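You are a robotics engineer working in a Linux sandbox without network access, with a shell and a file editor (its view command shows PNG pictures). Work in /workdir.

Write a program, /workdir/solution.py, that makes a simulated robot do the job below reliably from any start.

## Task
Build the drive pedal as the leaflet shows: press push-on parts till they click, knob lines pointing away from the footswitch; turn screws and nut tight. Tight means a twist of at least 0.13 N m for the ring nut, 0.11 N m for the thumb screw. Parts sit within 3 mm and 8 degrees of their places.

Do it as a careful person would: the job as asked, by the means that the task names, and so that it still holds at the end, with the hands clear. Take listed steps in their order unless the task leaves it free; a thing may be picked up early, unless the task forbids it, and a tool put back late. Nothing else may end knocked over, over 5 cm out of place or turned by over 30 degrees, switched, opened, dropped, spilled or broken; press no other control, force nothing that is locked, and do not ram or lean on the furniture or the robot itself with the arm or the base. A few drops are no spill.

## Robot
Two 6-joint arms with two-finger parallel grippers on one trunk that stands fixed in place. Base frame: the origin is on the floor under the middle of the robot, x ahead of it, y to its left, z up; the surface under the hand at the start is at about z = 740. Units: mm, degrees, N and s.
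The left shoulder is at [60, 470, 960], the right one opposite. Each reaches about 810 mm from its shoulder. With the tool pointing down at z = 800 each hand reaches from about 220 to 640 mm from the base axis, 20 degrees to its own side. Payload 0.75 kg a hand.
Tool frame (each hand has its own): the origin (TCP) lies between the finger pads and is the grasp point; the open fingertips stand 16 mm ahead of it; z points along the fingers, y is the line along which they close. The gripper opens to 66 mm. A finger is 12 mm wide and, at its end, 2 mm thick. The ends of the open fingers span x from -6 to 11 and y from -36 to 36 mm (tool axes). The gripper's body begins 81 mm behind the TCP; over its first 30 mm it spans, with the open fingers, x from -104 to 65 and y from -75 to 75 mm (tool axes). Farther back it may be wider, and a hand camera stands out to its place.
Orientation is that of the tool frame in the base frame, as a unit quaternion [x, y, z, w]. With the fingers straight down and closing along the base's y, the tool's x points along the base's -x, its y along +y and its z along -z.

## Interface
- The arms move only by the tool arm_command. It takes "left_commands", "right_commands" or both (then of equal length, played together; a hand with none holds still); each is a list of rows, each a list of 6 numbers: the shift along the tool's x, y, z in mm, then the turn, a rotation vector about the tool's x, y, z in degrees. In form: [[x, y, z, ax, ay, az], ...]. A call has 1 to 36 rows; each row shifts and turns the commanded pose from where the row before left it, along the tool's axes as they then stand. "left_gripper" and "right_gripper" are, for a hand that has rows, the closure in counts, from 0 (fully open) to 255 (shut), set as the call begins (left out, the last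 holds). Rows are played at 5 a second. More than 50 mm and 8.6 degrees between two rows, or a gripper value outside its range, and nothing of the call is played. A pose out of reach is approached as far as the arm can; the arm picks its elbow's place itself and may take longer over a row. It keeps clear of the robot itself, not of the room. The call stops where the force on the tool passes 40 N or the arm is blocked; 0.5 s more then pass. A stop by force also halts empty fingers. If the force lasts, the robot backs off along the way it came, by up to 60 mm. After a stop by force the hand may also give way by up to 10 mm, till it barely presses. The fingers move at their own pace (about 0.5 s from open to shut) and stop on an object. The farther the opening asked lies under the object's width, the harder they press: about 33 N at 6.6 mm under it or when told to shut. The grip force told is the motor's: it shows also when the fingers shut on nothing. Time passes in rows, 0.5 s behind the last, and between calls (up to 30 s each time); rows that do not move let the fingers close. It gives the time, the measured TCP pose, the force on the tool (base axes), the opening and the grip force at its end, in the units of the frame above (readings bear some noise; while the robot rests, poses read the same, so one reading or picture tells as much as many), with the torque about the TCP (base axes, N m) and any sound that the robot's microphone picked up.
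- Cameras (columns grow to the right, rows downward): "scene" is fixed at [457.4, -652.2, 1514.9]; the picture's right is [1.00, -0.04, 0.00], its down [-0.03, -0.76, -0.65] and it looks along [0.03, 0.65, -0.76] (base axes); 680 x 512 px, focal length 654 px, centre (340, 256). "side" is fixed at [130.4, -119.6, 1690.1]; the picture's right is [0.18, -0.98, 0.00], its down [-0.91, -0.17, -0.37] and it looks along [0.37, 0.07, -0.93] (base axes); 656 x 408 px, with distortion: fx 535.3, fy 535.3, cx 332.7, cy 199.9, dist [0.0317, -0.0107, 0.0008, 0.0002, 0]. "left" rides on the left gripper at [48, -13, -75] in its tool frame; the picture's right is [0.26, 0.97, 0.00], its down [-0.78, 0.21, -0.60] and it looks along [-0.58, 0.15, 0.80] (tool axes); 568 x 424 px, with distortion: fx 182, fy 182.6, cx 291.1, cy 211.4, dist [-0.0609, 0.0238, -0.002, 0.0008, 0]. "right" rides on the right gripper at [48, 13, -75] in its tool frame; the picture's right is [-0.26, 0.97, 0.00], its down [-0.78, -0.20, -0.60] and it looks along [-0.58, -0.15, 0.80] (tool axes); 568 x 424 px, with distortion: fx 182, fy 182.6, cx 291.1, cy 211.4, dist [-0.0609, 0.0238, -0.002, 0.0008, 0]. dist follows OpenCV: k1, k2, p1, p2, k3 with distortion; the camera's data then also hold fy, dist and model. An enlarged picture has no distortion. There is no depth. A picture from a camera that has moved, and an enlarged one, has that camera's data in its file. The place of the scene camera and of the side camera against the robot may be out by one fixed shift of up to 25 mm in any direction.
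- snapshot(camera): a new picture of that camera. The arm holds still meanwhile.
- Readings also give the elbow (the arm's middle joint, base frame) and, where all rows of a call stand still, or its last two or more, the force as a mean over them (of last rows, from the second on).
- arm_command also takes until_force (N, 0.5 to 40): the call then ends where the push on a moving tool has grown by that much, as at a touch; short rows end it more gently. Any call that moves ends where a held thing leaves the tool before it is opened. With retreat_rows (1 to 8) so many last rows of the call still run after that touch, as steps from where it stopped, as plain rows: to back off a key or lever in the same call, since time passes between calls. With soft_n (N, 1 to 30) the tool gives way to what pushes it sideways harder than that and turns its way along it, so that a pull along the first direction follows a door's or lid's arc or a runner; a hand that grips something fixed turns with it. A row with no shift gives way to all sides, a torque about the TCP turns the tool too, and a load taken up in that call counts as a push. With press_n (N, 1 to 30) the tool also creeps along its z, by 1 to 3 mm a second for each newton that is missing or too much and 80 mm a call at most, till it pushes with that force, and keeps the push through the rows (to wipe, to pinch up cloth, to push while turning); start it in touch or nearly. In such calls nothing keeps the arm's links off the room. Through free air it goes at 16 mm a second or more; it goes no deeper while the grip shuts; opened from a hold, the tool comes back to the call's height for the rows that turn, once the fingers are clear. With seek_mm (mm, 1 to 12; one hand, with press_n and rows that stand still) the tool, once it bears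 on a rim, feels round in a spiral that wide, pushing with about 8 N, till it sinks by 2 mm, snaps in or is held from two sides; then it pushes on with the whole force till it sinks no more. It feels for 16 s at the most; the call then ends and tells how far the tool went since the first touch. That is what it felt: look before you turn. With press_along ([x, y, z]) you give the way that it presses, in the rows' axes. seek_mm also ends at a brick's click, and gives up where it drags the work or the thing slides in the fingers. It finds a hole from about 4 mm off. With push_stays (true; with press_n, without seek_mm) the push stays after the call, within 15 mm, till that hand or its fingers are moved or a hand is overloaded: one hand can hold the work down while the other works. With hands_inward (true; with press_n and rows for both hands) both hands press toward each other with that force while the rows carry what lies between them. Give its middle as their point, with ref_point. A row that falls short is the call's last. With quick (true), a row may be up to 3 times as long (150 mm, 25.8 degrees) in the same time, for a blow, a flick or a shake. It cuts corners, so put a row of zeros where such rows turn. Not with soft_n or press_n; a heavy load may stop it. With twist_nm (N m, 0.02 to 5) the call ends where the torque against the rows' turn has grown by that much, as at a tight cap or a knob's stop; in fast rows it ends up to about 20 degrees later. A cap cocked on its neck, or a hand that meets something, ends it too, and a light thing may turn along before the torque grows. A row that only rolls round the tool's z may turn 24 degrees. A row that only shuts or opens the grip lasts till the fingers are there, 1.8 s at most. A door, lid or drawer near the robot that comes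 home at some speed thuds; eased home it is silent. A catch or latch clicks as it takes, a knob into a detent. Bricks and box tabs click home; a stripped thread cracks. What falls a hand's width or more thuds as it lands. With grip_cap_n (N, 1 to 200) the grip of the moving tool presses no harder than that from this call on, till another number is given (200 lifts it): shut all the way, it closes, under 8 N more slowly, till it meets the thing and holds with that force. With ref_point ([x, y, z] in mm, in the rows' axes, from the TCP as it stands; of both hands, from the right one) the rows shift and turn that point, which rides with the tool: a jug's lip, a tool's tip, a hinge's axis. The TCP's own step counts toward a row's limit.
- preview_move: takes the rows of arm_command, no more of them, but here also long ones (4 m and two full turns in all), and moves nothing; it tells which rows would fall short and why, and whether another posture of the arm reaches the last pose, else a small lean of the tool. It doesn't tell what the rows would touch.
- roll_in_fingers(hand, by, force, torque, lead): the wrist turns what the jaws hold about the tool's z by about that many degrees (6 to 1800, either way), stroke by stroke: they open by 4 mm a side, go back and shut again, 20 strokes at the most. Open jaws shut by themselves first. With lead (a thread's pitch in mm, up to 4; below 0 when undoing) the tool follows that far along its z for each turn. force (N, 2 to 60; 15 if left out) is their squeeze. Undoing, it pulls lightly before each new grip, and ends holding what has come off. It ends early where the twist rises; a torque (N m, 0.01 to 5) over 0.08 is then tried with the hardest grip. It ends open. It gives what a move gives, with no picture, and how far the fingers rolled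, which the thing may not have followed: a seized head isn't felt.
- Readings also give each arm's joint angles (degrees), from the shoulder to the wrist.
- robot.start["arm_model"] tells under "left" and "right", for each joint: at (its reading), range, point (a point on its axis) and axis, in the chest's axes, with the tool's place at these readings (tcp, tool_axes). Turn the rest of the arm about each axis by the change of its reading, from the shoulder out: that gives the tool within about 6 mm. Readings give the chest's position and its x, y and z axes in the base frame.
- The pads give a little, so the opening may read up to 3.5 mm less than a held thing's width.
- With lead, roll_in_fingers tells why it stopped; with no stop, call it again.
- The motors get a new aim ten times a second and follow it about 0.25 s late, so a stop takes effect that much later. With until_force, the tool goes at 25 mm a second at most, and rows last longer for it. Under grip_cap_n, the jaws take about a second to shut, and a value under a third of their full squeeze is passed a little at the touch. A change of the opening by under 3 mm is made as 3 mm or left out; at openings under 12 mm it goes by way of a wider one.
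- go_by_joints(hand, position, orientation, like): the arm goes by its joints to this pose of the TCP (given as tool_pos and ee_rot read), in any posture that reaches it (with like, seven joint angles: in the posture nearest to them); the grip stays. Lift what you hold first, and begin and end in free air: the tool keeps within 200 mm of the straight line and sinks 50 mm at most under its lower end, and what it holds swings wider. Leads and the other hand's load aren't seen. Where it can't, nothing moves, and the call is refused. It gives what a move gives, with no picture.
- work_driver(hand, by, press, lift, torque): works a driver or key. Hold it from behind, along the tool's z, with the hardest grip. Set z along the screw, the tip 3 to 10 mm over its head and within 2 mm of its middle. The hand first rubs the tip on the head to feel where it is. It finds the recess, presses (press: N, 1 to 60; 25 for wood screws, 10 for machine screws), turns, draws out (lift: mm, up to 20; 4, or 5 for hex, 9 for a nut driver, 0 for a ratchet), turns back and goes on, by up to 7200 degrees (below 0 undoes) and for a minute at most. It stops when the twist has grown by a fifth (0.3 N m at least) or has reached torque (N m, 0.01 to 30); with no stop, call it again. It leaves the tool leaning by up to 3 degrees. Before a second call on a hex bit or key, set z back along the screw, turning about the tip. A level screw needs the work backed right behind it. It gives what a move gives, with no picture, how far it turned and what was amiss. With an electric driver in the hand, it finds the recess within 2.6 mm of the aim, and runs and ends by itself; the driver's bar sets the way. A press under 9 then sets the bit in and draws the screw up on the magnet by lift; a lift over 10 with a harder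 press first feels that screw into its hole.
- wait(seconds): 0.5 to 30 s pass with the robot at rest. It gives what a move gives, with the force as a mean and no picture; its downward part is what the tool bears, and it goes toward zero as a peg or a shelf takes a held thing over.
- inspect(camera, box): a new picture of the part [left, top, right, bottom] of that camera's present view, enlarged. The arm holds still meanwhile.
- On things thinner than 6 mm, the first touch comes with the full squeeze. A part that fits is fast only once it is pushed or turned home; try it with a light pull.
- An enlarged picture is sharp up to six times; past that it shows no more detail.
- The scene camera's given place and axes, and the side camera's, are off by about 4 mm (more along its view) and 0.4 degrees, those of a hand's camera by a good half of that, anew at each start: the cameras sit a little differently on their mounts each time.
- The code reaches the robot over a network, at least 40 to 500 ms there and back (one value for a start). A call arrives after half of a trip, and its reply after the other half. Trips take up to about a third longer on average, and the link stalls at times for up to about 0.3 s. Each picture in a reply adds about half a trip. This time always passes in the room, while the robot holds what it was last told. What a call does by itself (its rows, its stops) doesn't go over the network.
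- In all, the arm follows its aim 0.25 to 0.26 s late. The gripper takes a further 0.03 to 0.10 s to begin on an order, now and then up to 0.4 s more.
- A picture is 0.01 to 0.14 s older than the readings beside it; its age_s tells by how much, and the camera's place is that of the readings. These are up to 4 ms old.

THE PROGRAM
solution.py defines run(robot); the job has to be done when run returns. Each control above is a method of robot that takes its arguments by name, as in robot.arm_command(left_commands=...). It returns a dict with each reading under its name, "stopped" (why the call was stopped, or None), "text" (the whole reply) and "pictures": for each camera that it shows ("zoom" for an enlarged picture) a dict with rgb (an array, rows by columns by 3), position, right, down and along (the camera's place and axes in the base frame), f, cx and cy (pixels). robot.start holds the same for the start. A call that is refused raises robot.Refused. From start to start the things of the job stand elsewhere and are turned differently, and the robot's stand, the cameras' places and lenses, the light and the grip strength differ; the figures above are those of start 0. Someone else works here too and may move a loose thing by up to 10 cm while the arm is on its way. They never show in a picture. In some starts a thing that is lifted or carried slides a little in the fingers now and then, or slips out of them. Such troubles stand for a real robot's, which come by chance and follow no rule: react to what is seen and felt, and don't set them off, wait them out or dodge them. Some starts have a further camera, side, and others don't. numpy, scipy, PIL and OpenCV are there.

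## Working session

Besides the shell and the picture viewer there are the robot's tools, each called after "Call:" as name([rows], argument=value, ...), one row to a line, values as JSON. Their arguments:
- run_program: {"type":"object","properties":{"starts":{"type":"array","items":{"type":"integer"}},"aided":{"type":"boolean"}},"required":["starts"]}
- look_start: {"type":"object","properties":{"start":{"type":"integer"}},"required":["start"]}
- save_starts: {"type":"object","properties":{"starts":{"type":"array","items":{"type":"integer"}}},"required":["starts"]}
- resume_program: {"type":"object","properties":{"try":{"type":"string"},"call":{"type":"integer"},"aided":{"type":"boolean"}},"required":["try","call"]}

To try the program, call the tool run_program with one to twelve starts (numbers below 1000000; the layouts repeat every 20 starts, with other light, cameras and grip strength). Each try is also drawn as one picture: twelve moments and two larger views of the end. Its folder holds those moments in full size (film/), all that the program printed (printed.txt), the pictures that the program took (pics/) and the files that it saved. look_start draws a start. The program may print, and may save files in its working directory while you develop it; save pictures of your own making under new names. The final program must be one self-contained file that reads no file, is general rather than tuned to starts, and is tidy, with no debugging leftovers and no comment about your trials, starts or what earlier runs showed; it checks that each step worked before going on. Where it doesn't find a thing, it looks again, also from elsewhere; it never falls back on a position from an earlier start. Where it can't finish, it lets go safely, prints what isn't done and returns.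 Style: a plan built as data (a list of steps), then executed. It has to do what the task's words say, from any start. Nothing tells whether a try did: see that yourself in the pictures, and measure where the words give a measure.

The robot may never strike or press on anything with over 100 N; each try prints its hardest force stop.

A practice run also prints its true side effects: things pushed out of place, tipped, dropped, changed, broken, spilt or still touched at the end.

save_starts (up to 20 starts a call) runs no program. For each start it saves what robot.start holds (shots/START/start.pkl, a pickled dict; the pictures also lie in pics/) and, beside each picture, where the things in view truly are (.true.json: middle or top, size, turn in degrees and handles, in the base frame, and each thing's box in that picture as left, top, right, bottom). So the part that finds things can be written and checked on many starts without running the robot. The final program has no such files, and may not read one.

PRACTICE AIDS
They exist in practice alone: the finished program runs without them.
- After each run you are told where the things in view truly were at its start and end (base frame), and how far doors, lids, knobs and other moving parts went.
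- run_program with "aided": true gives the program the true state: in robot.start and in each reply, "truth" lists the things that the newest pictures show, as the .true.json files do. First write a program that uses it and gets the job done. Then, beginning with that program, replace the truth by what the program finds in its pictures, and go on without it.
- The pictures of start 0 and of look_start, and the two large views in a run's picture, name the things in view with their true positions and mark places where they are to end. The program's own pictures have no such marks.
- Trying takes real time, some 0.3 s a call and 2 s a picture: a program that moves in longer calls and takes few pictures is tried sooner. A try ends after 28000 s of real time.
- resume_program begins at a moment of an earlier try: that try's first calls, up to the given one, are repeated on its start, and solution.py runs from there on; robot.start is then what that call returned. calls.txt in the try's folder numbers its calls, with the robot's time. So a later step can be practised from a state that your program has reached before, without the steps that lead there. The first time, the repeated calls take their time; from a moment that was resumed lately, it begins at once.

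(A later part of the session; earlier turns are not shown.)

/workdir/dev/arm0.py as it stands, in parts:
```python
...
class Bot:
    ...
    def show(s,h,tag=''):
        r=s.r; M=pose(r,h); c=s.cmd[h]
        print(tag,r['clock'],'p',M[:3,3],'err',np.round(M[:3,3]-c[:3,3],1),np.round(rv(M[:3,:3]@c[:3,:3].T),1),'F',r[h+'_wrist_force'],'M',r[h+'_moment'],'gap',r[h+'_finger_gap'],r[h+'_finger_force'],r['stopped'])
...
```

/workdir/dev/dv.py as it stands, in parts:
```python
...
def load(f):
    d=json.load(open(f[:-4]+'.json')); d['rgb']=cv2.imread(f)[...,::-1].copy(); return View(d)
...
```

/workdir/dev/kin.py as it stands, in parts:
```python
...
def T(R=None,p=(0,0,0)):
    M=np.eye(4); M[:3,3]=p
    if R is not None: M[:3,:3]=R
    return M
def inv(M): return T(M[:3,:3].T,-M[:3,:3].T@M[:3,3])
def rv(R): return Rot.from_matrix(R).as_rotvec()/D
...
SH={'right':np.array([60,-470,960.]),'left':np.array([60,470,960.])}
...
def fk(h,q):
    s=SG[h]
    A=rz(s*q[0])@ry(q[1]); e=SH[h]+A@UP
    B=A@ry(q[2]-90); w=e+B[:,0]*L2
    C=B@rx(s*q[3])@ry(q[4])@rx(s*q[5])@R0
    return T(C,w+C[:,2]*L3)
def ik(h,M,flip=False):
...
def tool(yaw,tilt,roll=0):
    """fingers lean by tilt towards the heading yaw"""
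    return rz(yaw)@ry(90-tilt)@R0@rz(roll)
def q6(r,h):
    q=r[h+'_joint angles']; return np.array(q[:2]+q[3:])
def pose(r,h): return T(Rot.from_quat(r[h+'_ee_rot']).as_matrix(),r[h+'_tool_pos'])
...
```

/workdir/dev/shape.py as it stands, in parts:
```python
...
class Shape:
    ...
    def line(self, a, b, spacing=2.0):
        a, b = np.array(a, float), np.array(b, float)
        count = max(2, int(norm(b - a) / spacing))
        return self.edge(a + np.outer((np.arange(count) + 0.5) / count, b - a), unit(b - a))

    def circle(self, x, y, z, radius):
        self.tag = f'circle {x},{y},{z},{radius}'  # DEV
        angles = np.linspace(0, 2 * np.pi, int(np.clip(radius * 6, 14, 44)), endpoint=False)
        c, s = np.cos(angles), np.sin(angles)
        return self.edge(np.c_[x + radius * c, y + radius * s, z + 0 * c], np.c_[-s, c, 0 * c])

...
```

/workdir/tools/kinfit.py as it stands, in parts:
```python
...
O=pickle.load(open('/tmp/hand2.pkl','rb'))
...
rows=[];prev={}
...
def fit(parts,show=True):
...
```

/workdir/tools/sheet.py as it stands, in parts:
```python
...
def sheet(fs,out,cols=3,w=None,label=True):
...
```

```bash
cd /workdir && cat > /tmp/a.py <<'E'
import sys; sys.path.insert(0,'/workdir/tools')
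from kinfit import *
res=fit([],0)
for R,e,o in zip(rows,res,O): print(R['h'][0],R['q'].round(0),R['d'].round(1),e.round(1))
E
python /tmp/a.py
```

```text
rms [1.45 1.5  3.09 0.49 0.58 0.16]
r [ 41.  52.  53.  28. 103. 103.] [ 6.  -3.1 12.8 -0.2  3.1 -0.6] [ 0.7  0.9  1.8  0.2 -0.2  0.1]
r [ 42.  52.  44.  36.  87. -16.] [  7.1 -10.4   7.5   0.1   2.9  -0.2] [ 1.6  0.9  1.8  0.2 -0.1 -0.1]
r [ 33.  57.  39.  25. 113.  34.] [ 5.3 -7.5 11.9  0.   2.8 -0.3] [ 1.9  2.9  1.9  0.2 -0.1  0.3]
r [ 35.  52.  50.  29. 103. -40.] [ 7.9 -8.5  8.8  0.4  2.7 -0.6] [ 0.7  1.4  1.1  0.2 -0.3  0.1]
r [ 38.  31.  77.  26. 102. -39.] [ 8.1 -7.   9.6  0.2  2.9 -0.9] [-1.1 -2.1 -0.5  0.2 -0.1  0.2]
r [ 36.  53.  43.  44. 107. -70.] [10.8 -8.9  8.2  0.4  2.6  0. ] [ 1.4  2.4  1.7  0.  -0.2 -0.3]
r [ 45.  64.  18.  34. 114.  49.] [  4.2 -15.3   6.1  -1.3   3.1   0.6] [ 0.3 -0.6 -1.6 -0.4  0.6  0.1]
r [  32.   65.   34.   50.  111. -100.] [11.3 -8.3  7.9  0.7  2.4  0.2] [ 1.8  3.9  1.8 -0.1 -0.2 -0.4]
r [ 42.  48.  56.  30.  99. -64.] [ 9.8 -7.8  8.2  0.3  2.9 -0.7] [ 0.4 -0.5  0.8  0.3 -0.2  0.1]
r [  35.   39.   70.   34.   85. -112.] [ 9.3 -5.1  7.8  0.8  3.  -0.8] [-0.5 -0.9  0.1 -0.  -0.4 -0.1]
r [ 46.  64.  17.  34. 110. -85.] [  4.  -17.5 -10.   -3.2   5.4   0.3] [ -4.2  -4.8 -14.4  -2.6   2.7   0. ]
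r [ 27.  34.  94.  45.  76. -76.] [ 8.5 -5.2  7.9  1.4  2.7 -1.2] [-3.  -2.5 -0.9 -0.4 -0.4 -0.1]
r [  28.   48.   64.   26.   93. -116.] [ 8.9 -3.7  8.3  0.9  2.9 -1.1] [-0.2  1.   1.2  0.1 -0.4  0.3]
r [ 31.  40.  75.  40.  71. -35.] [ 5.4 -7.6  7.2  1.   2.8 -0.9] [-1.4 -1.4 -0.1 -0.3 -0.4 -0.1]
r [  29.   52.   53.   27.   99. -118.] [ 8.9 -4.6  8.1  0.8  2.9 -0.8] [ 0.7  1.6  1.2  0.2 -0.4  0.2]
r [44. 32. 76. 43. 81. 53.] [ 4.2 -6.7 11.7  0.   2.9 -0.3] [-1.2 -2.4  0.4 -0.1 -0.4 -0.3]
r [ 40.  66.  16.  38. 113. -11.] [  1.5 -19.   -3.4  -1.8   4.1   0.6] [-3.5 -2.1 -8.6 -1.3  1.8  0. ]
r [ 45.  39.  67.  50.  80. -50.] [15.2 -4.  17.9  1.8  1.5 -0.1] [ 5.9  2.9 10.4  1.1 -1.6 -0.4]
r [33. 52. 52. 33. 99. 12.] [ 5.7 -8.2 10.8  0.3  2.8 -0.4] [ 0.8  1.8  1.6  0.1 -0.1  0. ]
r [ 49.  33.  60.  41.  98. -64.] [10.  -8.6  7.4 -0.   2.6 -0.1] [-0.5 -1.3 -0.   0.2 -0.2 -0.4]
r [ 48.  38.  51.  38. 102.  18.] [  6.6 -10.5   9.6  -0.4   2.4   0.2] [-0.1  0.1  1.1  0.3 -0.2 -0.2]
r [43. 31. 73. 26. 80. 56.] [ 2.7 -6.2  9.5 -0.2  3.1 -0.7] [-0.4 -1.7  0.5  0.2 -0.2  0.2]
l [60. 27. 95. -0. 57. 48.] [-3.9  0.4  5.2 -0.4 -0.9 -1.4] [ 0.1  0.1  0.   0.  -0.   0. ]
l [ 48.  22. 100.   2.  54. -22.] [ 0.   2.8  4.9 -0.3 -1.1 -1.3] [ 0.1 -0.1 -0.   0.  -0.   0. ]
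l [53. 38. 65. -0. 77. 20.] [-2.7  1.5  5.3 -0.4 -1.  -1.2] [-0.1  0.1 -0.  -0.  -0.   0. ]
l [ 65.  29.  87. -21.  48.  78.] [-7.3 -0.8  4.2 -0.2 -0.8 -1.6] [-0.3  0.1 -0.1 -0.   0.  -0. ]
l [ 53.  36.  69.   0.  75. -29.] [ 1.   1.9  5.2 -0.4 -1.  -1.2] [ 0.1 -0.2 -0.   0.   0.   0. ]
l [ 54.  26. 101. -11.  49.  59.] [-5.  -0.9  5.3 -0.1 -0.8 -1.6] [ 0.1 -0.   0.4  0.1 -0.  -0.1]
l [  56.   26.   84.   -0.   69. -102.] [ 4.  -1.9  5.2 -0.5 -0.9 -1.3] [-0.1  0.1 -0.1 -0.  -0.   0. ]
l [ 68.  26.  96. -18.  38.  38.] [-5.2  2.1  4.1 -0.3 -0.9 -1.5] [-0.1  0.1 -0.3  0.   0.   0. ]
l [54. 61. 28. -0. 91. 58.] [-4.3 -0.9  5.3 -0.4 -1.  -1.1] [ 0.   0.2 -0.2 -0.1  0.  -0. ]
l [ 53.  50.  54.  -8.  76. 137.] [-2.5 -6.4  5.2 -0.3 -0.8 -1.3] [ 0.3  0.2  0.1 -0.1  0.1 -0. ]
l [45. 38. 70.  0. 73. 61.] [-3.7 -1.9  5.5 -0.2 -0.9 -1.2] [ 0.4 -0.3  0.2  0.   0.1  0. ]
l [ 45.  38.  68.   2.  72. -26.] [ 0.5  2.5  5.2 -0.2 -1.  -1.2] [ 0.2 -0.   0.   0.   0.1  0. ]
l [ 50.  38.  75.   0.  67. -85.] [ 4.1 -0.5  5.7 -0.4 -0.8 -1.3] [ 0.1 -0.1  0.4 -0.   0.1  0. ]
l [55. 34. 85. -5. 50. 20.] [-3.4  1.7  5.2 -0.3 -1.  -1.4] [ 0.1 -0.   0.2  0.   0.   0. ]
l [ 54.  18. 104.  -0.  58. -45.] [ 2.2  1.9  5.3 -0.4 -0.9 -1.5] [-0.   0.1  0.3  0.  -0.  -0.1]
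l [ 43.  26.  89.   2.  60. -54.] [ 2.   2.4  5.2 -0.2 -1.  -1.3] [0.  0.  0.1 0.  0.  0.1]
l [59. 31. 80. -0. 68. 74.] [-4.8 -1.6  4.7 -0.4 -1.  -1.3] [-0.1 -0.  -0.5 -0.1 -0.1 -0. ]
l [ 61.  28.  87.   3.  57. -20.] [ 0.1  2.8  4.8 -0.5 -1.1 -1.3] [-0.1  0.  -0.  -0.  -0.  -0. ]
l [ 59.  28.  94.  -0.  58. -68.] [ 3.2  0.3  5.6 -0.5 -0.8 -1.3] [-0.1  0.2  0.4 -0.   0.   0. ]
l [50. 25. 92. -3. 63. 61.] [-4.5 -1.2  5.1 -0.1 -1.  -1.4] [-0.2 -0.   0.   0.1 -0.1  0. ]
l [66. 57. 29. -0. 94. 43.] [-4.4  0.8  4.4 -0.6 -1.1 -1.1] [-0.6  0.3 -1.  -0.1 -0.2 -0.1]
l [60. 44. 63.  0. 58.  6.] [-2.5  2.6  5.1 -0.3 -1.  -1.2] [-0.  -0.1  0.3  0.   0.1  0. ]
```

```bash
cd /workdir && cat > /tmp/a.py <<'E'
import sys; sys.path.insert(0,'/workdir/tools')
import kinfit
from kinfit import *
allr=list(rows)
for k in (17,16,10,6): rows.pop(k)
res=fit([])
res=fit([lambda R:R['Jq']*R['tau']*.2])
res=fit([lambda R:R['Jq']*R['tau']*.2,lambda R:R['Jq']*np.tanh(R['tau']/.03)*.3])
for R,e in list(zip(rows,res))[:18]: print(R['h'][0],R['q'].round(0),R['lag'].round(1),e.round(1))
for k in (6,10,16,17): print(allr[k]['lag'],O[k][4]['clock'],O[k-1][4]['clock'],O[k][4]['right_wrist_force'],O[k][2][:3,3]-(kin.pose(O[k][4],'right')@[48.1,12,-74.8,1])[:3])
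E
python /tmp/a.py
```

```text
rms [0.29 0.15 0.33 0.06 0.07 0.06]
[3.86 3.29 0.54]
  off [-1.43 -0.12 -0.06  1.92  2.42  0.48] mount [ 3.04 -1.51 -3.27  0.17 -0.1   0.06] rest []
  off [ 0.85 -0.12  0.1  -0.56 -0.8  -0.82] mount [ 4.04  1.53 -4.6  -0.04 -0.08 -0.03] rest []
rms [0.29 0.15 0.29 0.06 0.07 0.06]
[4.05 3.2  0.55]
  off [-1.42 -0.29  0.45  1.93  2.42  0.49] mount [ 3.03 -1.54 -3.14  0.18 -0.1   0.06] rest [ 0.    0.09 -0.74 -0.04  0.    0.02]
  off [ 0.86 -0.29  0.18 -0.56 -0.79 -0.81] mount [ 4.06  1.55 -4.3  -0.04 -0.08 -0.03] rest [ 0.    0.07 -0.06 -0.01  0.31 -0.01]
rms [0.29 0.15 0.29 0.06 0.07 0.06]
[4.04 3.22 0.55]
  off [-1.42 -0.28  0.44  1.89  2.43  0.48] mount [ 3.03 -1.54 -3.13  0.18 -0.1   0.06] rest [ 0.    0.09 -0.75 -0.04 -0.    0.    0.   -0.02  0.03 -0.14  0.02  0.05]
  off [ 0.86 -0.28  0.17 -0.56 -0.8  -0.81] mount [ 4.04  1.54 -4.31 -0.04 -0.09 -0.03] rest [ 0.    0.07 -0.06  0.08  0.21 -0.    0.   -0.02  0.01  0.01  0.09 -0.18]
r [ 41.  52.  53.  28. 103. 103.] [  4.8 -21.7  36.2 -27.8 -43.   23.9] [ 0.3  0.1  0.4 -0.   0.  -0. ]
r [ 42.  52.  44.  36.  87. -16.] [  6.8 -22.5  40.6 -38.2 -44.9  21.9] [ 0.3 -0.2  0.   0.1  0.2  0. ]
r [ 33.  57.  39.  25. 113.  34.] [  4.8 -34.8  52.5 -24.8 -47.5  19.5] [ 0.4  0.1  0.1 -0.1  0.1  0.1]
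r [ 35.  52.  50.  29. 103. -40.] [  7.6 -31.1  45.2 -28.2 -46.2  22. ] [ 0.   0.1 -0.3  0.1 -0.   0. ]
r [ 38.  31.  77.  26. 102. -39.] [ 15.2 -18.9  33.2 -26.2 -44.6  34.7] [ 0.5 -0.1 -0.1  0.   0.1 -0. ]
r [ 36.  53.  43.  44. 107. -70.] [  6.6 -30.2  47.8 -26.8 -50.    7. ] [ 0.1  0.2  0.2 -0.1 -0.  -0. ]
r [  32.   65.   34.   50.  111. -100.] [  9.4 -46.   71.6 -24.7 -70.5  36.8] [-0.9 -0.1 -0.2 -0.1 -0.1  0. ]
r [ 42.  48.  56.  30.  99. -64.] [ 13.5 -13.5  23.5 -30.3 -32.7  68.7] [ 0.1 -0.3 -0.2  0.2  0.1  0. ]
r [  35.   39.   70.   34.   85. -112.] [ 23.6 -20.3  29.1 -49.3 -31.2  88. ] [-0.  -0.1 -0.1  0.   0.  -0. ]
r [ 27.  34.  94.  45.  76. -76.] [ 33.6 -18.5  23.7 -62.2 -44.7 116.4] [ 0.  -0.1 -0.5  0.1 -0.  -0. ]
r [  28.   48.   64.   26.   93. -116.] [ 19.9 -32.9  46.1 -25.6 -38.4  78.4] [-0.   0.3  0.2  0.  -0.   0.1]
r [ 31.  40.  75.  40.  71. -35.] [ 24.3 -21.   27.7 -66.1 -26.1 103.2] [-0.2 -0.3 -0.6  0.   0.  -0. ]
r [  29.   52.   53.   27.   99. -118.] [ 17.6 -34.5  49.8 -26.6 -39.4  73. ] [-0.2  0.   0.   0.  -0.   0.1]
r [44. 32. 76. 43. 81. 53.] [ 18.4   9.7 -10.7 -51.9 -20.3  81.3] [-0.4 -0.2  0.5 -0.1 -0.1 -0.1]
r [33. 52. 52. 33. 99. 12.] [  5.7 -23.5  31.9 -33.4 -31.   29.7] [ 0.3  0.2 -0.  -0.   0.1  0. ]
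r [ 49.  33.  60.  41.  98. -64.] [ 15.6   2.8   7.4 -39.4 -24.9  33.2] [-0.6  0.   0.   0.1 -0.  -0.2]
r [ 48.  38.  51.  38. 102.  18.] [ 12.7   1.2  11.2 -38.4 -23.5  30.9] [-0.3  0.2  0.2 -0.  -0.1 -0.1]
r [43. 31. 73. 26. 80. 56.] [ 14.9  -4.5  13.3 -45.9 -16.6  48.1] [ 0.5  0.1  0.5 -0.   0.1  0. ]
[  7.93 -20.31  42.02 -34.1  -38.01  52.31] 95.4 91.1 [-7.7, -7.9, -0.2] [ 0.79  0.6  -0.56]
[  6.31  -9.12  23.78 -34.2  -26.46  51.84] 107.8 105.6 [-6.2, -6.8, -0.1] [-0.32 -1.03 -3.73]
[  5.85 -25.52  47.01 -38.5  -35.69  17.06] 130.2 126.7 [-7.0, -4.9, 2.8] [0.52 0.23 0.09]
[  9.85  -4.52  13.13 -44.47 -31.92  34.09] 132.8 130.2 [10.1, 9.4, -0.7] [ 0.09 -0.02  0.14]
```

```bash
cd /workdir
cat > solution.py <<'E'
import sys,pickle; sys.path.insert(0,'/workdir/dev')
from arm0 import *
def run(robot):
    b=Bot(robot); log=[]; rng=np.random.default_rng(1)
    H=('right','left')
    P={'right':T(tool(40,0),(380,-120,900)),'left':T(tool(-40,0),(330,150,900))}
    for h in H[::-1]:
        b.r=robot.go_by_joints(hand=h,position=[float(a) for a in P[h][:3,3]],orientation=[float(a) for a in Rot.from_matrix(P[h][:3,:3]).as_quat()])
        b.cmd[h]=P[h].copy(); b.show(h); print(b.r['text'][:200] if h=='left' else '')
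    q0={h:ik(h,P[h]) for h in H}
    def go(tag,path):
        kw={}
        for h in H:
            rows=[]
            for dq in path:
                N=fk(h,q0[h]+dq); d=inv(b.cmd[h])@N; rows.append([float(x) for x in list(d[:3,3])+list(rv(d[:3,:3]))]); b.cmd[h]=N
            kw[h+'_commands']=rows
        b.r=robot.arm_command(**kw); log.append((tag,np.array(path),{k:v for k,v in b.r.items() if k!='text'}))
    Z=np.zeros(6)
    for i in range(3): go('rest',[Z])
    for j in range(6):
        amp=[1,1,1.2,3,3,4][j]
        for a in list(np.linspace(0,1,4)[1:])+list(np.linspace(1,-1,11)[1:])+list(np.linspace(-1,0,6)[1:]):
            dq=Z.copy(); dq[j]=a*amp; go(f'j{j}',[dq])
    A=np.array([1,1,1.2,2,2,2.])
    for k in range(10):
        s=rng.choice([-1,1],6); go('far',[s*A,s*A*2]); go('back',[s*A,s*A*.5,Z]); go('rest',[Z]*3)
    for k in range(10):
        s=rng.choice([-1,1],6); go('far',[s*A]); 
        go('dither',[s*A*(-1)**(i//2+1)*(1-(i//2)/8)*.8 for i in range(16)]+[Z]); go('rest',[Z]*3)
    for k in range(10):
        s=rng.choice([-1,1],6); go('far',[s*A]); 
        go('dither1',[s*A*(-1)**(i+1)*(1-i/16) for i in range(16)]+[Z]); go('rest',[Z]*3)
    pickle.dump((q0,log),open('log.pkl','wb'))
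E
```

```text
(no output)
```

Call:
run_program(starts=[5,8,12])

```text
start 5: the program crashed; ended at 194 s after 160 calls; force stops 0; side effects: none; picture: runs/010_start5/film.png
truly, at the start (base frame, mm): block battery middle [416.0, 215.0, 757.0], turned -109.0 degrees; circuit board middle [530.0, 126.0, 781.0], turned -90.0 degrees; pedal shell middle [530.0, 40.0, 766.0], turned -90.0 degrees; nylon washer middle [545.0, -150.0, 758.0], turned -90.0 degrees; transistor middle [587.0, -117.0, 753.0], turned 159.0 degrees; transistor middle [637.0, -242.0, 753.0], turned 166.0 degrees; transistor middle [574.0, -253.0, 753.0], turned -160.0 degrees; blue capacitor middle [640.0, -276.0, 754.0], turned 101.0 degrees; yellow capacitor middle [569.0, -288.0, 754.0], turned 150.0 degrees; red lamp middle [641.0, -326.0, 753.0], turned 32.0 degrees; ring nut middle [545.0, -205.0, 761.0], turned -90.0 degrees; footswitch cap middle [445.0, -223.0, 755.0], turned 122.0 degrees; pointer knob middle [359.0, -88.0, 748.0], turned -179.0 degrees; pointer knob middle [378.0, -295.0, 748.0], turned 140.0 degrees; pointer knob middle [496.0, -285.0, 757.0], turned -128.0 degrees; thumb screw middle [679.0, -256.0, 748.0], turned -13.0 degrees
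truly, at the end (base frame, mm): block battery middle [416.0, 215.0, 757.0], turned -109.0 degrees; circuit board middle [530.0, 126.0, 781.0], turned -90.0 degrees; pedal shell middle [530.0, 40.0, 766.0], turned -90.0 degrees; nylon washer middle [545.0, -150.0, 758.0], turned -90.0 degrees; transistor middle [587.0, -117.0, 753.0], turned 159.0 degrees; transistor middle [637.0, -242.0, 753.0], turned 166.0 degrees; transistor middle [574.0, -253.0, 753.0], turned -160.0 degrees; blue capacitor middle [640.0, -276.0, 754.0], turned 101.0 degrees; yellow capacitor middle [569.0, -288.0, 754.0], turned 150.0 degrees; red lamp middle [641.0, -326.0, 753.0], turned 32.0 degrees; ring nut middle [545.0, -205.0, 761.0], turned -90.0 degrees; footswitch cap middle [445.0, -223.0, 755.0], turned 122.0 degrees; pointer knob middle [359.0, -88.0, 748.0], turned -179.0 degrees; pointer knob middle [378.0, -295.0, 748.0], turned 140.0 degrees; pointer knob middle [496.0, -285.0, 757.0], turned -128.0 degrees; thumb screw middle [679.0, -256.0, 748.0], turned -13.0 degrees
 1.5 p [327.8 150.6 883.9] err [ -2.2   0.6 -16.1] [1.9 1.6 0.3] F [6.4, -7.8, -1.7] M [0.14, 0.1, -0.03] gap 66.0 0.0 None
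clock: 1.5
left_tool_pos: [327.8, 150.6, 883.9]
left_ee_rot: [0.339, 0.94, 0.011, -0.019]
left_wrist_force: [6.4, -7.8, -1.7]
left_moment: [0.14, 0.1, -0.03]
left_finger_gap: 66.0
left_finger_force: 0
 3.0 p [ 380.3 -122.2  898.5] err [ 0.3 -2.2 -1.5] [-0.4  0.4 -0.7] F [1.2, 1.3, 3.1] M [-0.16, 0.18, -0.02] gap 66.0 0.0 None

Traceback (most recent call last):
  File "solution.py", line 30, in run
    go('dither',[s*A*(-1)**(i//2+1)*(1-(i//2)/8)*.8 for i in range(16)]+[Z]); go('rest',[Z]*3)
    ~~^^^^^^^^^^^^^^^^^^^^^^^^^^^^^^^^^^^^^^^^^^^^^^^^^^^^^^^^^^^^^^^^^^^^^^
  File "solution.py", line 18, in go
    b.r=robot.arm_command(**kw); log.append((tag,np.array(path),{k:v for k,v in b.r.items() if k!='text'}))
        ~~~~~~~~~~~~~~~~~^^^^^^
Refused: row 1 steps farther than a row can; nothing moved

start 8: the program crashed; ended at 184 s after 160 calls; force stops 0; side effects: none; picture: runs/010_start8/film.png
truly, at the start (base frame, mm): block battery middle [396.0, 172.0, 753.0], turned 139.0 degrees; circuit board middle [530.0, 126.0, 781.0], turned -90.0 degrees; pedal shell middle [530.0, 40.0, 766.0], turned -90.0 degrees; nylon washer middle [545.0, -150.0, 758.0], turned -90.0 degrees; transistor middle [534.0, -136.0, 753.0], turned 86.0 degrees; transistor middle [578.0, -145.0, 753.0], turned 116.0 degrees; transistor middle [641.0, -267.0, 753.0], turned 55.0 degrees; blue capacitor middle [664.0, -139.0, 745.0], turned -2.0 degrees; yellow capacitor middle [659.0, -298.0, 745.0], turned 2.0 degrees; red lamp middle [585.0, -314.0, 753.0], turned -130.0 degrees; ring nut middle [545.0, -205.0, 761.0], turned -90.0 degrees; footswitch cap middle [409.0, -193.0, 751.0], turned 82.0 degrees; pointer knob middle [323.0, -199.0, 748.0],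 turned 147.0 degrees; pointer knob middle [428.0, -333.0, 757.0], turned -51.0 degrees; pointer knob middle [367.0, -247.0, 748.0], turned 136.0 degrees; thumb screw middle [664.0, -219.0, 748.0], turned 32.0 degrees
truly, at the end (base frame, mm): block battery middle [396.0, 172.0, 753.0], turned 139.0 degrees; circuit board middle [530.0, 126.0, 781.0], turned -90.0 degrees; pedal shell middle [530.0, 40.0, 766.0], turned -90.0 degrees; nylon washer middle [545.0, -150.0, 758.0], turned -90.0 degrees; transistor middle [534.0, -136.0, 753.0], turned 86.0 degrees; transistor middle [578.0, -145.0, 753.0], turned 116.0 degrees; transistor middle [641.0, -267.0, 753.0], turned 55.0 degrees; blue capacitor middle [664.0, -139.0, 745.0], turned -2.0 degrees; yellow capacitor middle [659.0, -298.0, 745.0], turned 2.0 degrees; red lamp middle [585.0, -314.0, 753.0], turned -130.0 degrees; ring nut middle [545.0, -205.0, 761.0], turned -90.0 degrees; footswitch cap middle [409.0, -193.0, 751.0], turned 82.0 degrees; pointer knob middle [323.0, -199.0, 748.0], turned 147.0 degrees; pointer knob middle [428.0, -333.0, 757.0], turned -51.0 degrees; pointer knob middle [367.0, -247.0, 748.0], turned 136.0 degrees; thumb screw middle [664.0, -219.0, 748.0], turned 32.0 degrees
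 2.0 p [327.7 151.4 883.7] err [ -2.3   1.4 -16.3] [1.8 1.5 0.3] F [5.8, -8.4, -0.6] M [0.13, 0.16, 0.02] gap 66.0 0.0 None
clock: 2.0
left_tool_pos: [327.7, 151.4, 883.7]
left_ee_rot: [0.339, 0.94, 0.01, -0.018]
left_wrist_force: [5.8, -8.4, -0.6]
left_moment: [0.13, 0.16, 0.02]
left_finger_gap: 66.0
left_finger_force: 0.
 3.4 p [ 377.2 -125.3  894.4] err [-2.8 -5.3 -5.6] [-0.9  0.9 -0.5] F [-7.2, -7.2, -0.7] M [-0.11, 0.16, -0.04] gap 66.0 0.0 None

Traceback (most recent call last):
  File "solution.py", line 30, in run
    go('dither',[s*A*(-1)**(i//2+1)*(1-(i//2)/8)*.8 for i in range(16)]+[Z]); go('rest',[Z]*3)
    ~~^^^^^^^^^^^^^^^^^^^^^^^^^^^^^^^^^^^^^^^^^^^^^^^^^^^^^^^^^^^^^^^^^^^^^^
  File "solution.py", line 18, in go
    b.r=robot.arm_command(**kw); log.append((tag,np.array(path),{k:v for k,v in b.r.items() if k!='text'}))
        ~~~~~~~~~~~~~~~~~^^^^^^
Refused: row 1 steps farther than a row can; nothing moved

start 12: the program crashed; ended at 214 s after 160 calls; force stops 0; side effects: none; picture: runs/010_start12/film.png
truly, at the start (base frame, mm): block battery middle [397.0, 193.0, 752.0], turned 78.0 degrees; circuit board middle [530.0, 126.0, 781.0], turned -90.0 degrees; pedal shell middle [530.0, 40.0, 766.0], turned -90.0 degrees; nylon washer middle [545.0, -150.0, 758.0], turned -90.0 degrees; transistor middle [538.0, -176.0, 754.0], turned -56.0 degrees; transistor middle [575.0, -226.0, 754.0], turned 80.0 degrees; transistor middle [534.0, -135.0, 754.0], turned -138.0 degrees; blue capacitor middle [545.0, -233.0, 754.0], turned 155.0 degrees; yellow capacitor middle [638.0, -293.0, 754.0], turned 129.0 degrees; red lamp middle [573.0, -303.0, 753.0], turned 53.0 degrees; ring nut middle [545.0, -205.0, 761.0], turned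 -90.0 degrees; footswitch cap middle [359.0, -178.0, 746.0], turned -31.0 degrees; pointer knob middle [432.0, -158.0, 757.0], turned -106.0 degrees; pointer knob middle [299.0, -300.0, 748.0], turned 48.0 degrees; pointer knob middle [481.0, -241.0, 757.0], turned -38.0 degrees; thumb screw middle [643.0, -161.0, 757.0], turned 68.0 degrees
truly, at the end (base frame, mm): block battery middle [397.0, 193.0, 752.0], turned 78.0 degrees; circuit board middle [530.0, 126.0, 781.0], turned -90.0 degrees; pedal shell middle [530.0, 40.0, 766.0], turned -90.0 degrees; nylon washer middle [545.0, -150.0, 758.0], turned -90.0 degrees; transistor middle [538.0, -176.0, 754.0], turned -56.0 degrees; transistor middle [575.0, -226.0, 754.0], turned 80.0 degrees; transistor middle [534.0, -135.0, 754.0], turned -138.0 degrees; blue capacitor middle [545.0, -233.0, 754.0], turned 155.0 degrees; yellow capacitor middle [638.0, -293.0, 754.0], turned 129.0 degrees; red lamp middle [573.0, -303.0, 753.0], turned 53.0 degrees; ring nut middle [545.0, -205.0, 761.0], turned -90.0 degrees; footswitch cap middle [359.0, -178.0, 746.0], turned -31.0 degrees; pointer knob middle [432.0, -158.0, 757.0], turned -106.0 degrees; pointer knob middle [299.0, -300.0, 748.0], turned 48.0 degrees; pointer knob middle [481.0, -241.0, 757.0], turned -38.0 degrees; thumb screw middle [643.0, -161.0, 757.0], turned 68.0 degrees
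 1.6 p [327.3 151.  883.3] err [ -2.7   1.  -16.7] [1.9 1.6 0.2] F [6.3, -7.9, -0.8] M [0.13, 0.11, 0.06] gap 66.0 0.0 None
clock: 1.6
left_tool_pos: [327.3, 151.0, 883.3]
left_ee_rot: [0.34, 0.94, 0.011, -0.019]
left_wrist_force: [6.3, -7.9, -0.8]
left_moment: [0.13, 0.11, 0.06]
left_finger_gap: 66.0
left_finger_force: 0.
 3.2 p [ 377.1 -125.6  894.9] err [-2.9 -5.6 -5.1] [-0.9  0.8 -0.7] F [-6.9, -8.4, -1.0] M [-0.12, 0.1, 0.0] gap 66.0 0.0 None

Traceback (most recent call last):
  File "solution.py", line 30, in run
    go('dither',[s*A*(-1)**(i//2+1)*(1-(i//2)/8)*.8 for i in range(16)]+[Z]); go('rest',[Z]*3)
    ~~^^^^^^^^^^^^^^^^^^^^^^^^^^^^^^^^^^^^^^^^^^^^^^^^^^^^^^^^^^^^^^^^^^^^^^
  File "solution.py", line 18, in go
    b.r=robot.arm_command(**kw); log.append((tag,np.array(path),{k:v for k,v in b.r.items() if k!='text'}))
        ~~~~~~~~~~~~~~~~~^^^^^^
Refused: row 1 steps farther than a row can; nothing moved
```

```bash
cd /workdir && python - <<'E'
s=open('solution.py').read()
s=s.replace("b.cmd[h]=P[h].copy(); b.show(h); print(b.r['text'][:200] if h=='left' else '')","b.cmd[h]=P[h].copy()")
s=s.replace("b.r=robot.arm_command(**kw);","b.r=robot.arm_command(**kw,quick=tag.startswith('dith'));")
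s=s.replace("s*A*(-1)**(i//2+1)*(1-(i//2)/8)*.8 for i in range(16)","s*A*(-1)**(i//2+1)*(1-(i//2)/12)*.9 for i in range(24)").replace("(1-i/16) for i in range(16)","(1-i/24) for i in range(24)")
s=s.replace("for k,v in b.r.items() if k!='text'}))","for k,v in b.r.items() if k!='text'})); pickle.dump((q0,log),open('log.pkl','wb'))")
open('solution.py','w').write(s)
E
```

```text
(no output)
```

Call:
run_program(starts=[5,8])

```text
start 5: the program ran to its end; ended at 326 s after 203 calls; force stops 0; side effects: none; picture: runs/011_start5/film.png
truly, at the start (base frame, mm): block battery middle [416.0, 215.0, 757.0], turned -109.0 degrees; circuit board middle [530.0, 126.0, 781.0], turned -90.0 degrees; pedal shell middle [530.0, 40.0, 766.0], turned -90.0 degrees; nylon washer middle [545.0, -150.0, 758.0], turned -90.0 degrees; transistor middle [587.0, -117.0, 753.0], turned 159.0 degrees; transistor middle [637.0, -242.0, 753.0], turned 166.0 degrees; transistor middle [574.0, -253.0, 753.0], turned -160.0 degrees; blue capacitor middle [640.0, -276.0, 754.0], turned 101.0 degrees; yellow capacitor middle [569.0, -288.0, 754.0], turned 150.0 degrees; red lamp middle [641.0, -326.0, 753.0], turned 32.0 degrees; ring nut middle [545.0, -205.0, 761.0], turned -90.0 degrees; footswitch cap middle [445.0, -223.0, 755.0], turned 122.0 degrees; pointer knob middle [359.0, -88.0, 748.0], turned -179.0 degrees; pointer knob middle [378.0, -295.0, 748.0], turned 140.0 degrees; pointer knob middle [496.0, -285.0, 757.0], turned -128.0 degrees; thumb screw middle [679.0, -256.0, 748.0], turned -13.0 degrees
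truly, at the end (base frame, mm): block battery middle [416.0, 215.0, 757.0], turned -109.0 degrees; circuit board middle [530.0, 126.0, 781.0], turned -90.0 degrees; pedal shell middle [530.0, 40.0, 766.0], turned -90.0 degrees; nylon washer middle [545.0, -150.0, 758.0], turned -90.0 degrees; transistor middle [587.0, -117.0, 753.0], turned 159.0 degrees; transistor middle [637.0, -242.0, 753.0], turned 166.0 degrees; transistor middle [574.0, -253.0, 753.0], turned -160.0 degrees; blue capacitor middle [640.0, -276.0, 754.0], turned 101.0 degrees; yellow capacitor middle [569.0, -288.0, 754.0], turned 150.0 degrees; red lamp middle [641.0, -326.0, 753.0], turned 32.0 degrees; ring nut middle [545.0, -205.0, 761.0], turned -90.0 degrees; footswitch cap middle [445.0, -223.0, 755.0], turned 122.0 degrees; pointer knob middle [359.0, -88.0, 748.0], turned -179.0 degrees; pointer knob middle [378.0, -295.0, 748.0], turned 140.0 degrees; pointer knob middle [496.0, -285.0, 757.0], turned -128.0 degrees; thumb screw middle [679.0, -256.0, 748.0], turned -13.0 degrees

start 8: the program ran to its end; ended at 312 s after 203 calls; force stops 0; side effects: none; picture: runs/011_start8/film.png
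truly, at the start (base frame, mm): block battery middle [396.0, 172.0, 753.0], turned 139.0 degrees; circuit board middle [530.0, 126.0, 781.0], turned -90.0 degrees; pedal shell middle [530.0, 40.0, 766.0], turned -90.0 degrees; nylon washer middle [545.0, -150.0, 758.0], turned -90.0 degrees; transistor middle [534.0, -136.0, 753.0], turned 86.0 degrees; transistor middle [578.0, -145.0, 753.0], turned 116.0 degrees; transistor middle [641.0, -267.0, 753.0], turned 55.0 degrees; blue capacitor middle [664.0, -139.0, 745.0], turned -2.0 degrees; yellow capacitor middle [659.0, -298.0, 745.0], turned 2.0 degrees; red lamp middle [585.0, -314.0, 753.0], turned -130.0 degrees; ring nut middle [545.0, -205.0, 761.0], turned -90.0 degrees; footswitch cap middle [409.0, -193.0, 751.0], turned 82.0 degrees; pointer knob middle [323.0, -199.0, 748.0], turned 147.0 degrees; pointer knob middle [428.0, -333.0, 757.0], turned -51.0 degrees; pointer knob middle [367.0, -247.0, 748.0], turned 136.0 degrees; thumb screw middle [664.0, -219.0, 748.0], turned 32.0 degrees
truly, at the end (base frame, mm): block battery middle [396.0, 172.0, 753.0], turned 139.0 degrees; circuit board middle [530.0, 126.0, 781.0], turned -90.0 degrees; pedal shell middle [530.0, 40.0, 766.0], turned -90.0 degrees; nylon washer middle [545.0, -150.0, 758.0], turned -90.0 degrees; transistor middle [534.0, -136.0, 753.0], turned 86.0 degrees; transistor middle [578.0, -145.0, 753.0], turned 116.0 degrees; transistor middle [641.0, -267.0, 753.0], turned 55.0 degrees; blue capacitor middle [664.0, -139.0, 745.0], turned -2.0 degrees; yellow capacitor middle [659.0, -298.0, 745.0], turned 2.0 degrees; red lamp middle [585.0, -314.0, 753.0], turned -130.0 degrees; ring nut middle [545.0, -205.0, 761.0],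 turned -90.0 degrees; footswitch cap middle [409.0, -193.0, 751.0], turned 82.0 degrees; pointer knob middle [323.0, -199.0, 748.0], turned 147.0 degrees; pointer knob middle [428.0, -333.0, 757.0], turned -51.0 degrees; pointer knob middle [367.0, -247.0, 748.0], turned 136.0 degrees; thumb screw middle [664.0, -219.0, 748.0], turned 32.0 degrees
```

```bash
cd /workdir && python -c "import matplotlib" 2>&1; cat > tools/plot.py <<'E'
import numpy as np,cv2
COL=[(0,0,220),(0,150,0),(220,0,0),(0,160,220),(200,0,200),(150,150,0),(0,0,0)]
def plot(series,title='',size=(480,300),dots=True):
    W,H=size; im=np.full((H,W,3),255,np.uint8)
    X=np.concatenate([np.asarray(s[0],float) for s in series]);Y=np.concatenate([np.asarray(s[1],float) for s in series])
    x0,x1,y0,y1=X.min(),X.max()+1e-9,Y.min(),Y.max()+1e-9
    f=lambda x,y:(int(40+(x-x0)/(x1-x0)*(W-50)),int(H-20-(y-y0)/(y1-y0)*(H-40)))
    def ticks(a,b):
        s=10**np.floor(np.log10((b-a)/4)); s*=[1,2,5,10][np.searchsorted([1.5,3.5,7.5],(b-a)/4/s)]
        return np.arange(np.ceil(a/s),b/s)*s
    for t in ticks(x0,x1): cv2.line(im,f(t,y0),f(t,y1),(225,)*3); cv2.putText(im,'%g'%round(t,5),(f(t,y0)[0]-8,H-5),0,.35,(0,0,0))
    for t in ticks(y0,y1): cv2.line(im,f(x0,t),f(x1,t),(225,)*3); cv2.putText(im,'%g'%round(t,5),(2,f(x0,t)[1]+3),0,.35,(0,0,0))
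    for k,(x,y) in enumerate(series):
        p=[f(a,b) for a,b in zip(x,y)]; cv2.polylines(im,[np.array(p,np.int32)],False,COL[k%7],1,cv2.LINE_AA)
        if dots:
            for q in p: cv2.circle(im,q,2,COL[k%7],-1)
    cv2.putText(im,title,(45,14),0,.45,(0,0,0)); return im
E
cat > tools/fric.py <<'E'
import sys; sys.path.insert(0,'/workdir/dev');sys.path.insert(0,'/workdir/tools')
from kin import *; from plot import plot; from sheet import sheet; import pickle
np.set_printoptions(suppress=True,precision=2,linewidth=200)
def jac(h,q):
    M=fk(h,q); return np.array([np.r_[(N:=fk(h,q+e*.01))[:3,3]-M[:3,3],rv(N[:3,:3]@M[:3,:3].T)]/.01 for e in np.eye(6)]).T
def joints(r,h):
    q=q6(r,h); M=pose(r,h); F=fk(h,q); J=jac(h,q); d=np.r_[M[:3,3]-F[:3,3],rv(M[:3,:3]@F[:3,:3].T)]
    w=1/np.array([.06,.06,.06,.05,.05,.05]); A=J*w[:,None]
    return q+np.linalg.solve(A.T@A+np.eye(6)/.035**2,A.T@(d*w))
if __name__=='__main__':
  S=[]
  for st in (5,8):
    q0,log=pickle.load(open(f'/workdir/runs/011_start{st}/log.pkl','rb'))
    for h in SH:
        Q=np.array([joints(r,h)-q0[h] for t,p,r in log]); C=np.array([p[-1] for t,p,r in log]); tag=np.array([t for t,p,r in log]); S.append((Q,C,tag))
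        for t in ('back','dither','dither1'):
            k=np.flatnonzero(tag==t); s=np.sign(C[k-1]); P=np.array([log[i+1][2][h+'_tool_pos'] for i in k])
            print(st,h,t,'mean',Q[k+1].mean(0),'std',Q[k+1].std(0),'creep',np.abs(Q[k+1]-Q[k]).mean(0),'pos',P.std(0))
  sheet([plot([(C[tag==f'j{j}',j],Q[tag==f'j{j}',j]) for Q,C,tag in S],f'j{j}',(600,400)) for j in range(6)],'/workdir/view/s.png',3)
E
python tools/fric.py
```

```text
Traceback (most recent call last):
  File "<string>", line 1, in <module>
    import matplotlib
ModuleNotFoundError: No module named 'matplotlib'
5 right back mean [ 0.04  1.17  0.32 -0.09 -0.09  0.09] std [0.17 0.91 0.3  0.2  0.26 0.22] creep [0.03 0.02 0.1  0.04 0.05 0.03] pos [0.85 1.65 6.41]
5 right dither mean [-0.11  1.26  0.22 -0.    0.15 -0.16] std [0.07 0.08 0.1  0.08 0.1  0.14] creep [0.01 0.02 0.02 0.04 0.05 0.01] pos [0.59 0.37 0.86]
5 right dither1 mean [-0.12  1.32  0.1  -0.01  0.17 -0.19] std [0.05 0.08 0.13 0.11 0.11 0.13] creep [0.01 0.02 0.02 0.01 0.02 0.  ] pos [0.4  0.42 0.73]
5 left back mean [-0.03  0.87  0.51 -0.02 -0.14  0.03] std [0.2  0.94 0.36 0.11 0.2  0.18] creep [0.04 0.04 0.13 0.08 0.12 0.08] pos [1.05 2.17 6.01]
5 left dither mean [-0.01  1.12  0.48 -0.07 -0.07  0.  ] std [0.09 0.07 0.11 0.08 0.08 0.17] creep [0.01 0.01 0.03 0.01 0.02 0.01] pos [0.75 0.47 0.65]
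5 left dither1 mean [-0.02  1.09  0.45 -0.02 -0.06  0.09] std [0.06 0.06 0.09 0.12 0.14 0.16] creep [0.01 0.01 0.04 0.01 0.02 0.  ] pos [0.48 0.52 0.57]
8 right back mean [-0.04  1.25  0.32  0.14 -0.05 -0.16] std [0.15 0.87 0.47 0.11 0.27 0.2 ] creep [0.04 0.03 0.11 0.1  0.07 0.05] pos [1.17 2.28 6.79]
8 right dither mean [-0.08  1.37  0.15  0.1   0.12 -0.22] std [0.07 0.07 0.12 0.1  0.16 0.15] creep [0.01 0.01 0.03 0.01 0.02 0.  ] pos [0.6  0.8  0.94]
8 right dither1 mean [-0.06  1.29  0.12  0.07  0.16 -0.22] std [0.06 0.04 0.11 0.08 0.1  0.12] creep [0.   0.01 0.01 0.01 0.01 0.  ] pos [0.51 0.64 0.47]
8 left back mean [-0.01  0.94  0.55 -0.07 -0.23  0.04] std [0.12 0.92 0.39 0.1  0.26 0.19] creep [0.04 0.04 0.06 0.06 0.11 0.07] pos [0.9  1.37 5.72]
8 left dither mean [-0.09  1.09  0.45 -0.05 -0.06 -0.04] std [0.06 0.09 0.14 0.08 0.17 0.17] creep [0.01 0.01 0.02 0.02 0.03 0.01] pos [0.64 0.69 0.72]
8 left dither1 mean [-0.03  1.09  0.36 -0.03 -0.06  0.11] std [0.05 0.06 0.12 0.07 0.14 0.11] creep [0.01 0.01 0.03 0.01 0.01 0.01] pos [0.29 0.67 0.55]
```

View /workdir/view/s.png

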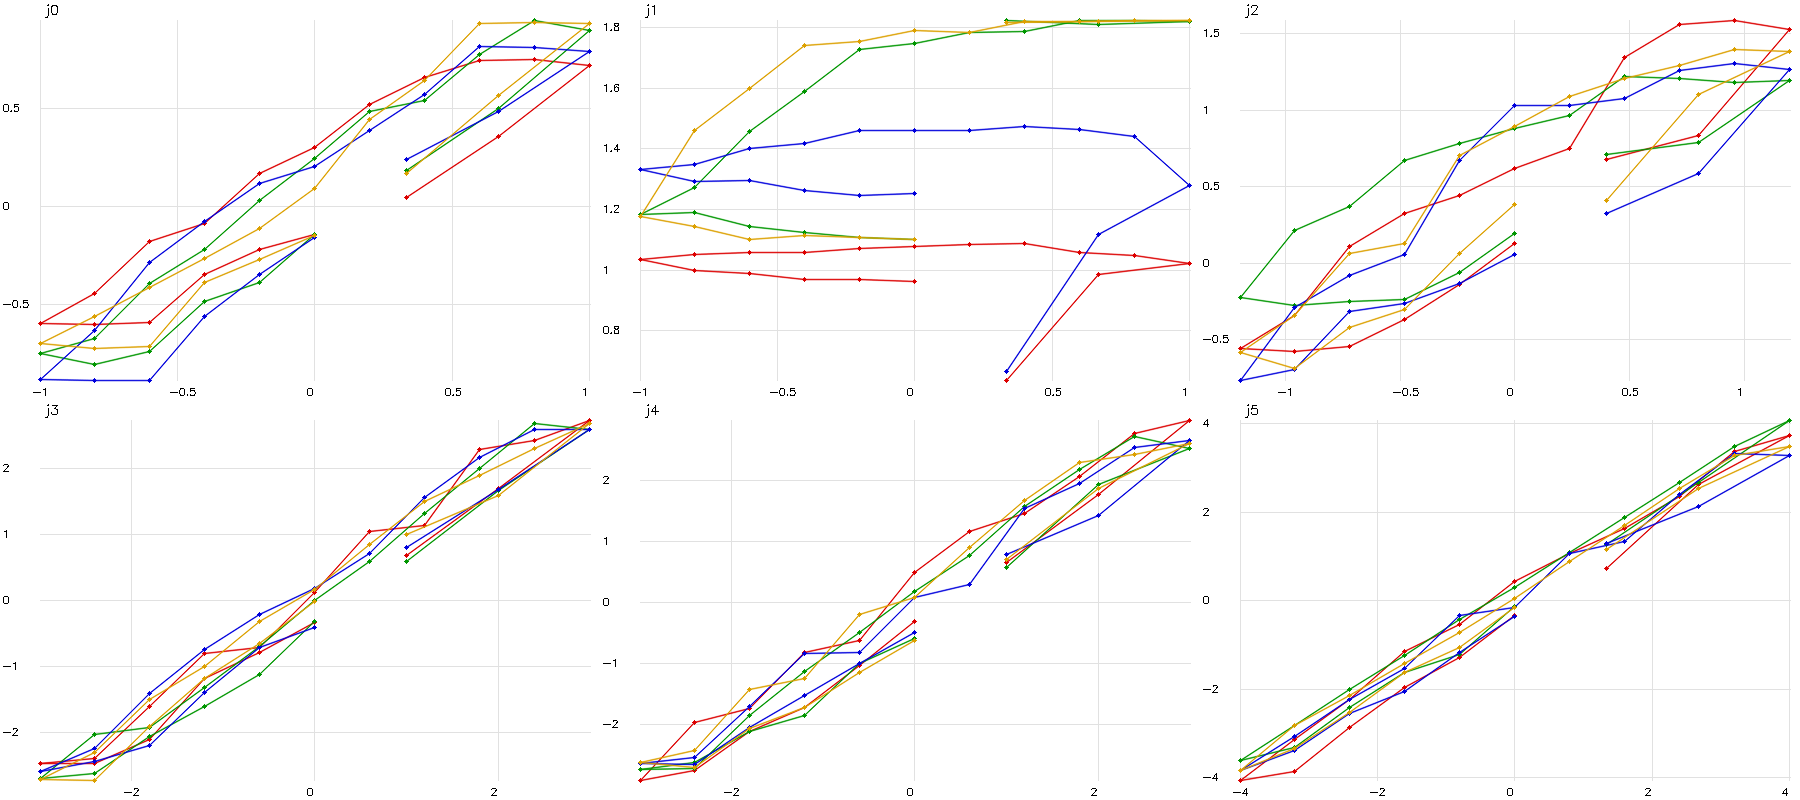

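```bash
cd /workdir && cat > /tmp/a.py <<'E'
import sys; sys.path.insert(0,'/workdir/tools')
from fric import *
q0,log=pickle.load(open(f'/workdir/runs/011_start5/log.pkl','rb'))
ims=[]
for h in SH:
    Q=np.array([joints(r,h)-q0[h] for t,p,r in log]); C=np.array([p[-1] for t,p,r in log]); n=111
    ims.append(plot([(np.arange(n),(Q-C)[:n,j]+[0,0,0,-1,-2,-3][j]) for j in range(6)],h,(1500,450)))
sheet(ims,'/workdir/view/s.png',1)
print([r['clock'] for t,p,r in log[:12]])
print(np.array([r['right_tool_pos']+r['right_wrist_force'] for t,p,r in log[93:111]]))
E
python /tmp/a.py
```

```text
[4.0, 5.0, 6.0, 7.0, 8.1, 9.1, 10.1, 11.1, 12.1, 13.1, 14.2, 15.2]
[[ 377.9 -121.   889.7   -1.3   -0.3   -1. ]
 [ 378.9 -122.   889.6    1.5    0.8   -0.2]
 [ 378.5 -121.7  889.6    0.2   -0.6   -0.9]
 [ 378.4 -121.7  889.6   -1.5   -0.3   -0.4]
 [ 378.2 -121.6  889.6   -0.3   -0.2   -0.9]
 [ 378.3 -122.   889.4    4.4    4.3    1. ]
 [ 378.1 -122.   889.3   -0.6   -0.5   -2. ]
 [ 378.3 -122.2  889.2    4.8    4.3    1.7]
 [ 378.1 -122.2  889.1   -0.4   -0.7   -0.5]
 [ 378.2 -122.5  889.2   -0.7   -0.7   -0.5]
 [ 378.2 -122.9  889.3   -1.6   -1.8    0.3]
 [ 377.5 -123.3  889.4   -6.5   -5.    -2.4]
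 [ 378.5 -122.2  889.4    2.5    2.1    0.6]
 [ 378.2 -122.   889.4   -0.5   -0.3   -0.6]
 [ 378.1 -122.1  889.4   -3.3   -3.3   -0.8]
 [ 378.2 -122.3  889.4    1.5    1.1    1.4]
 [ 377.9 -122.4  889.6   -5.5   -6.1   -2.5]
 [ 378.2 -122.5  889.8   -0.6   -0.3    0.6]]
```

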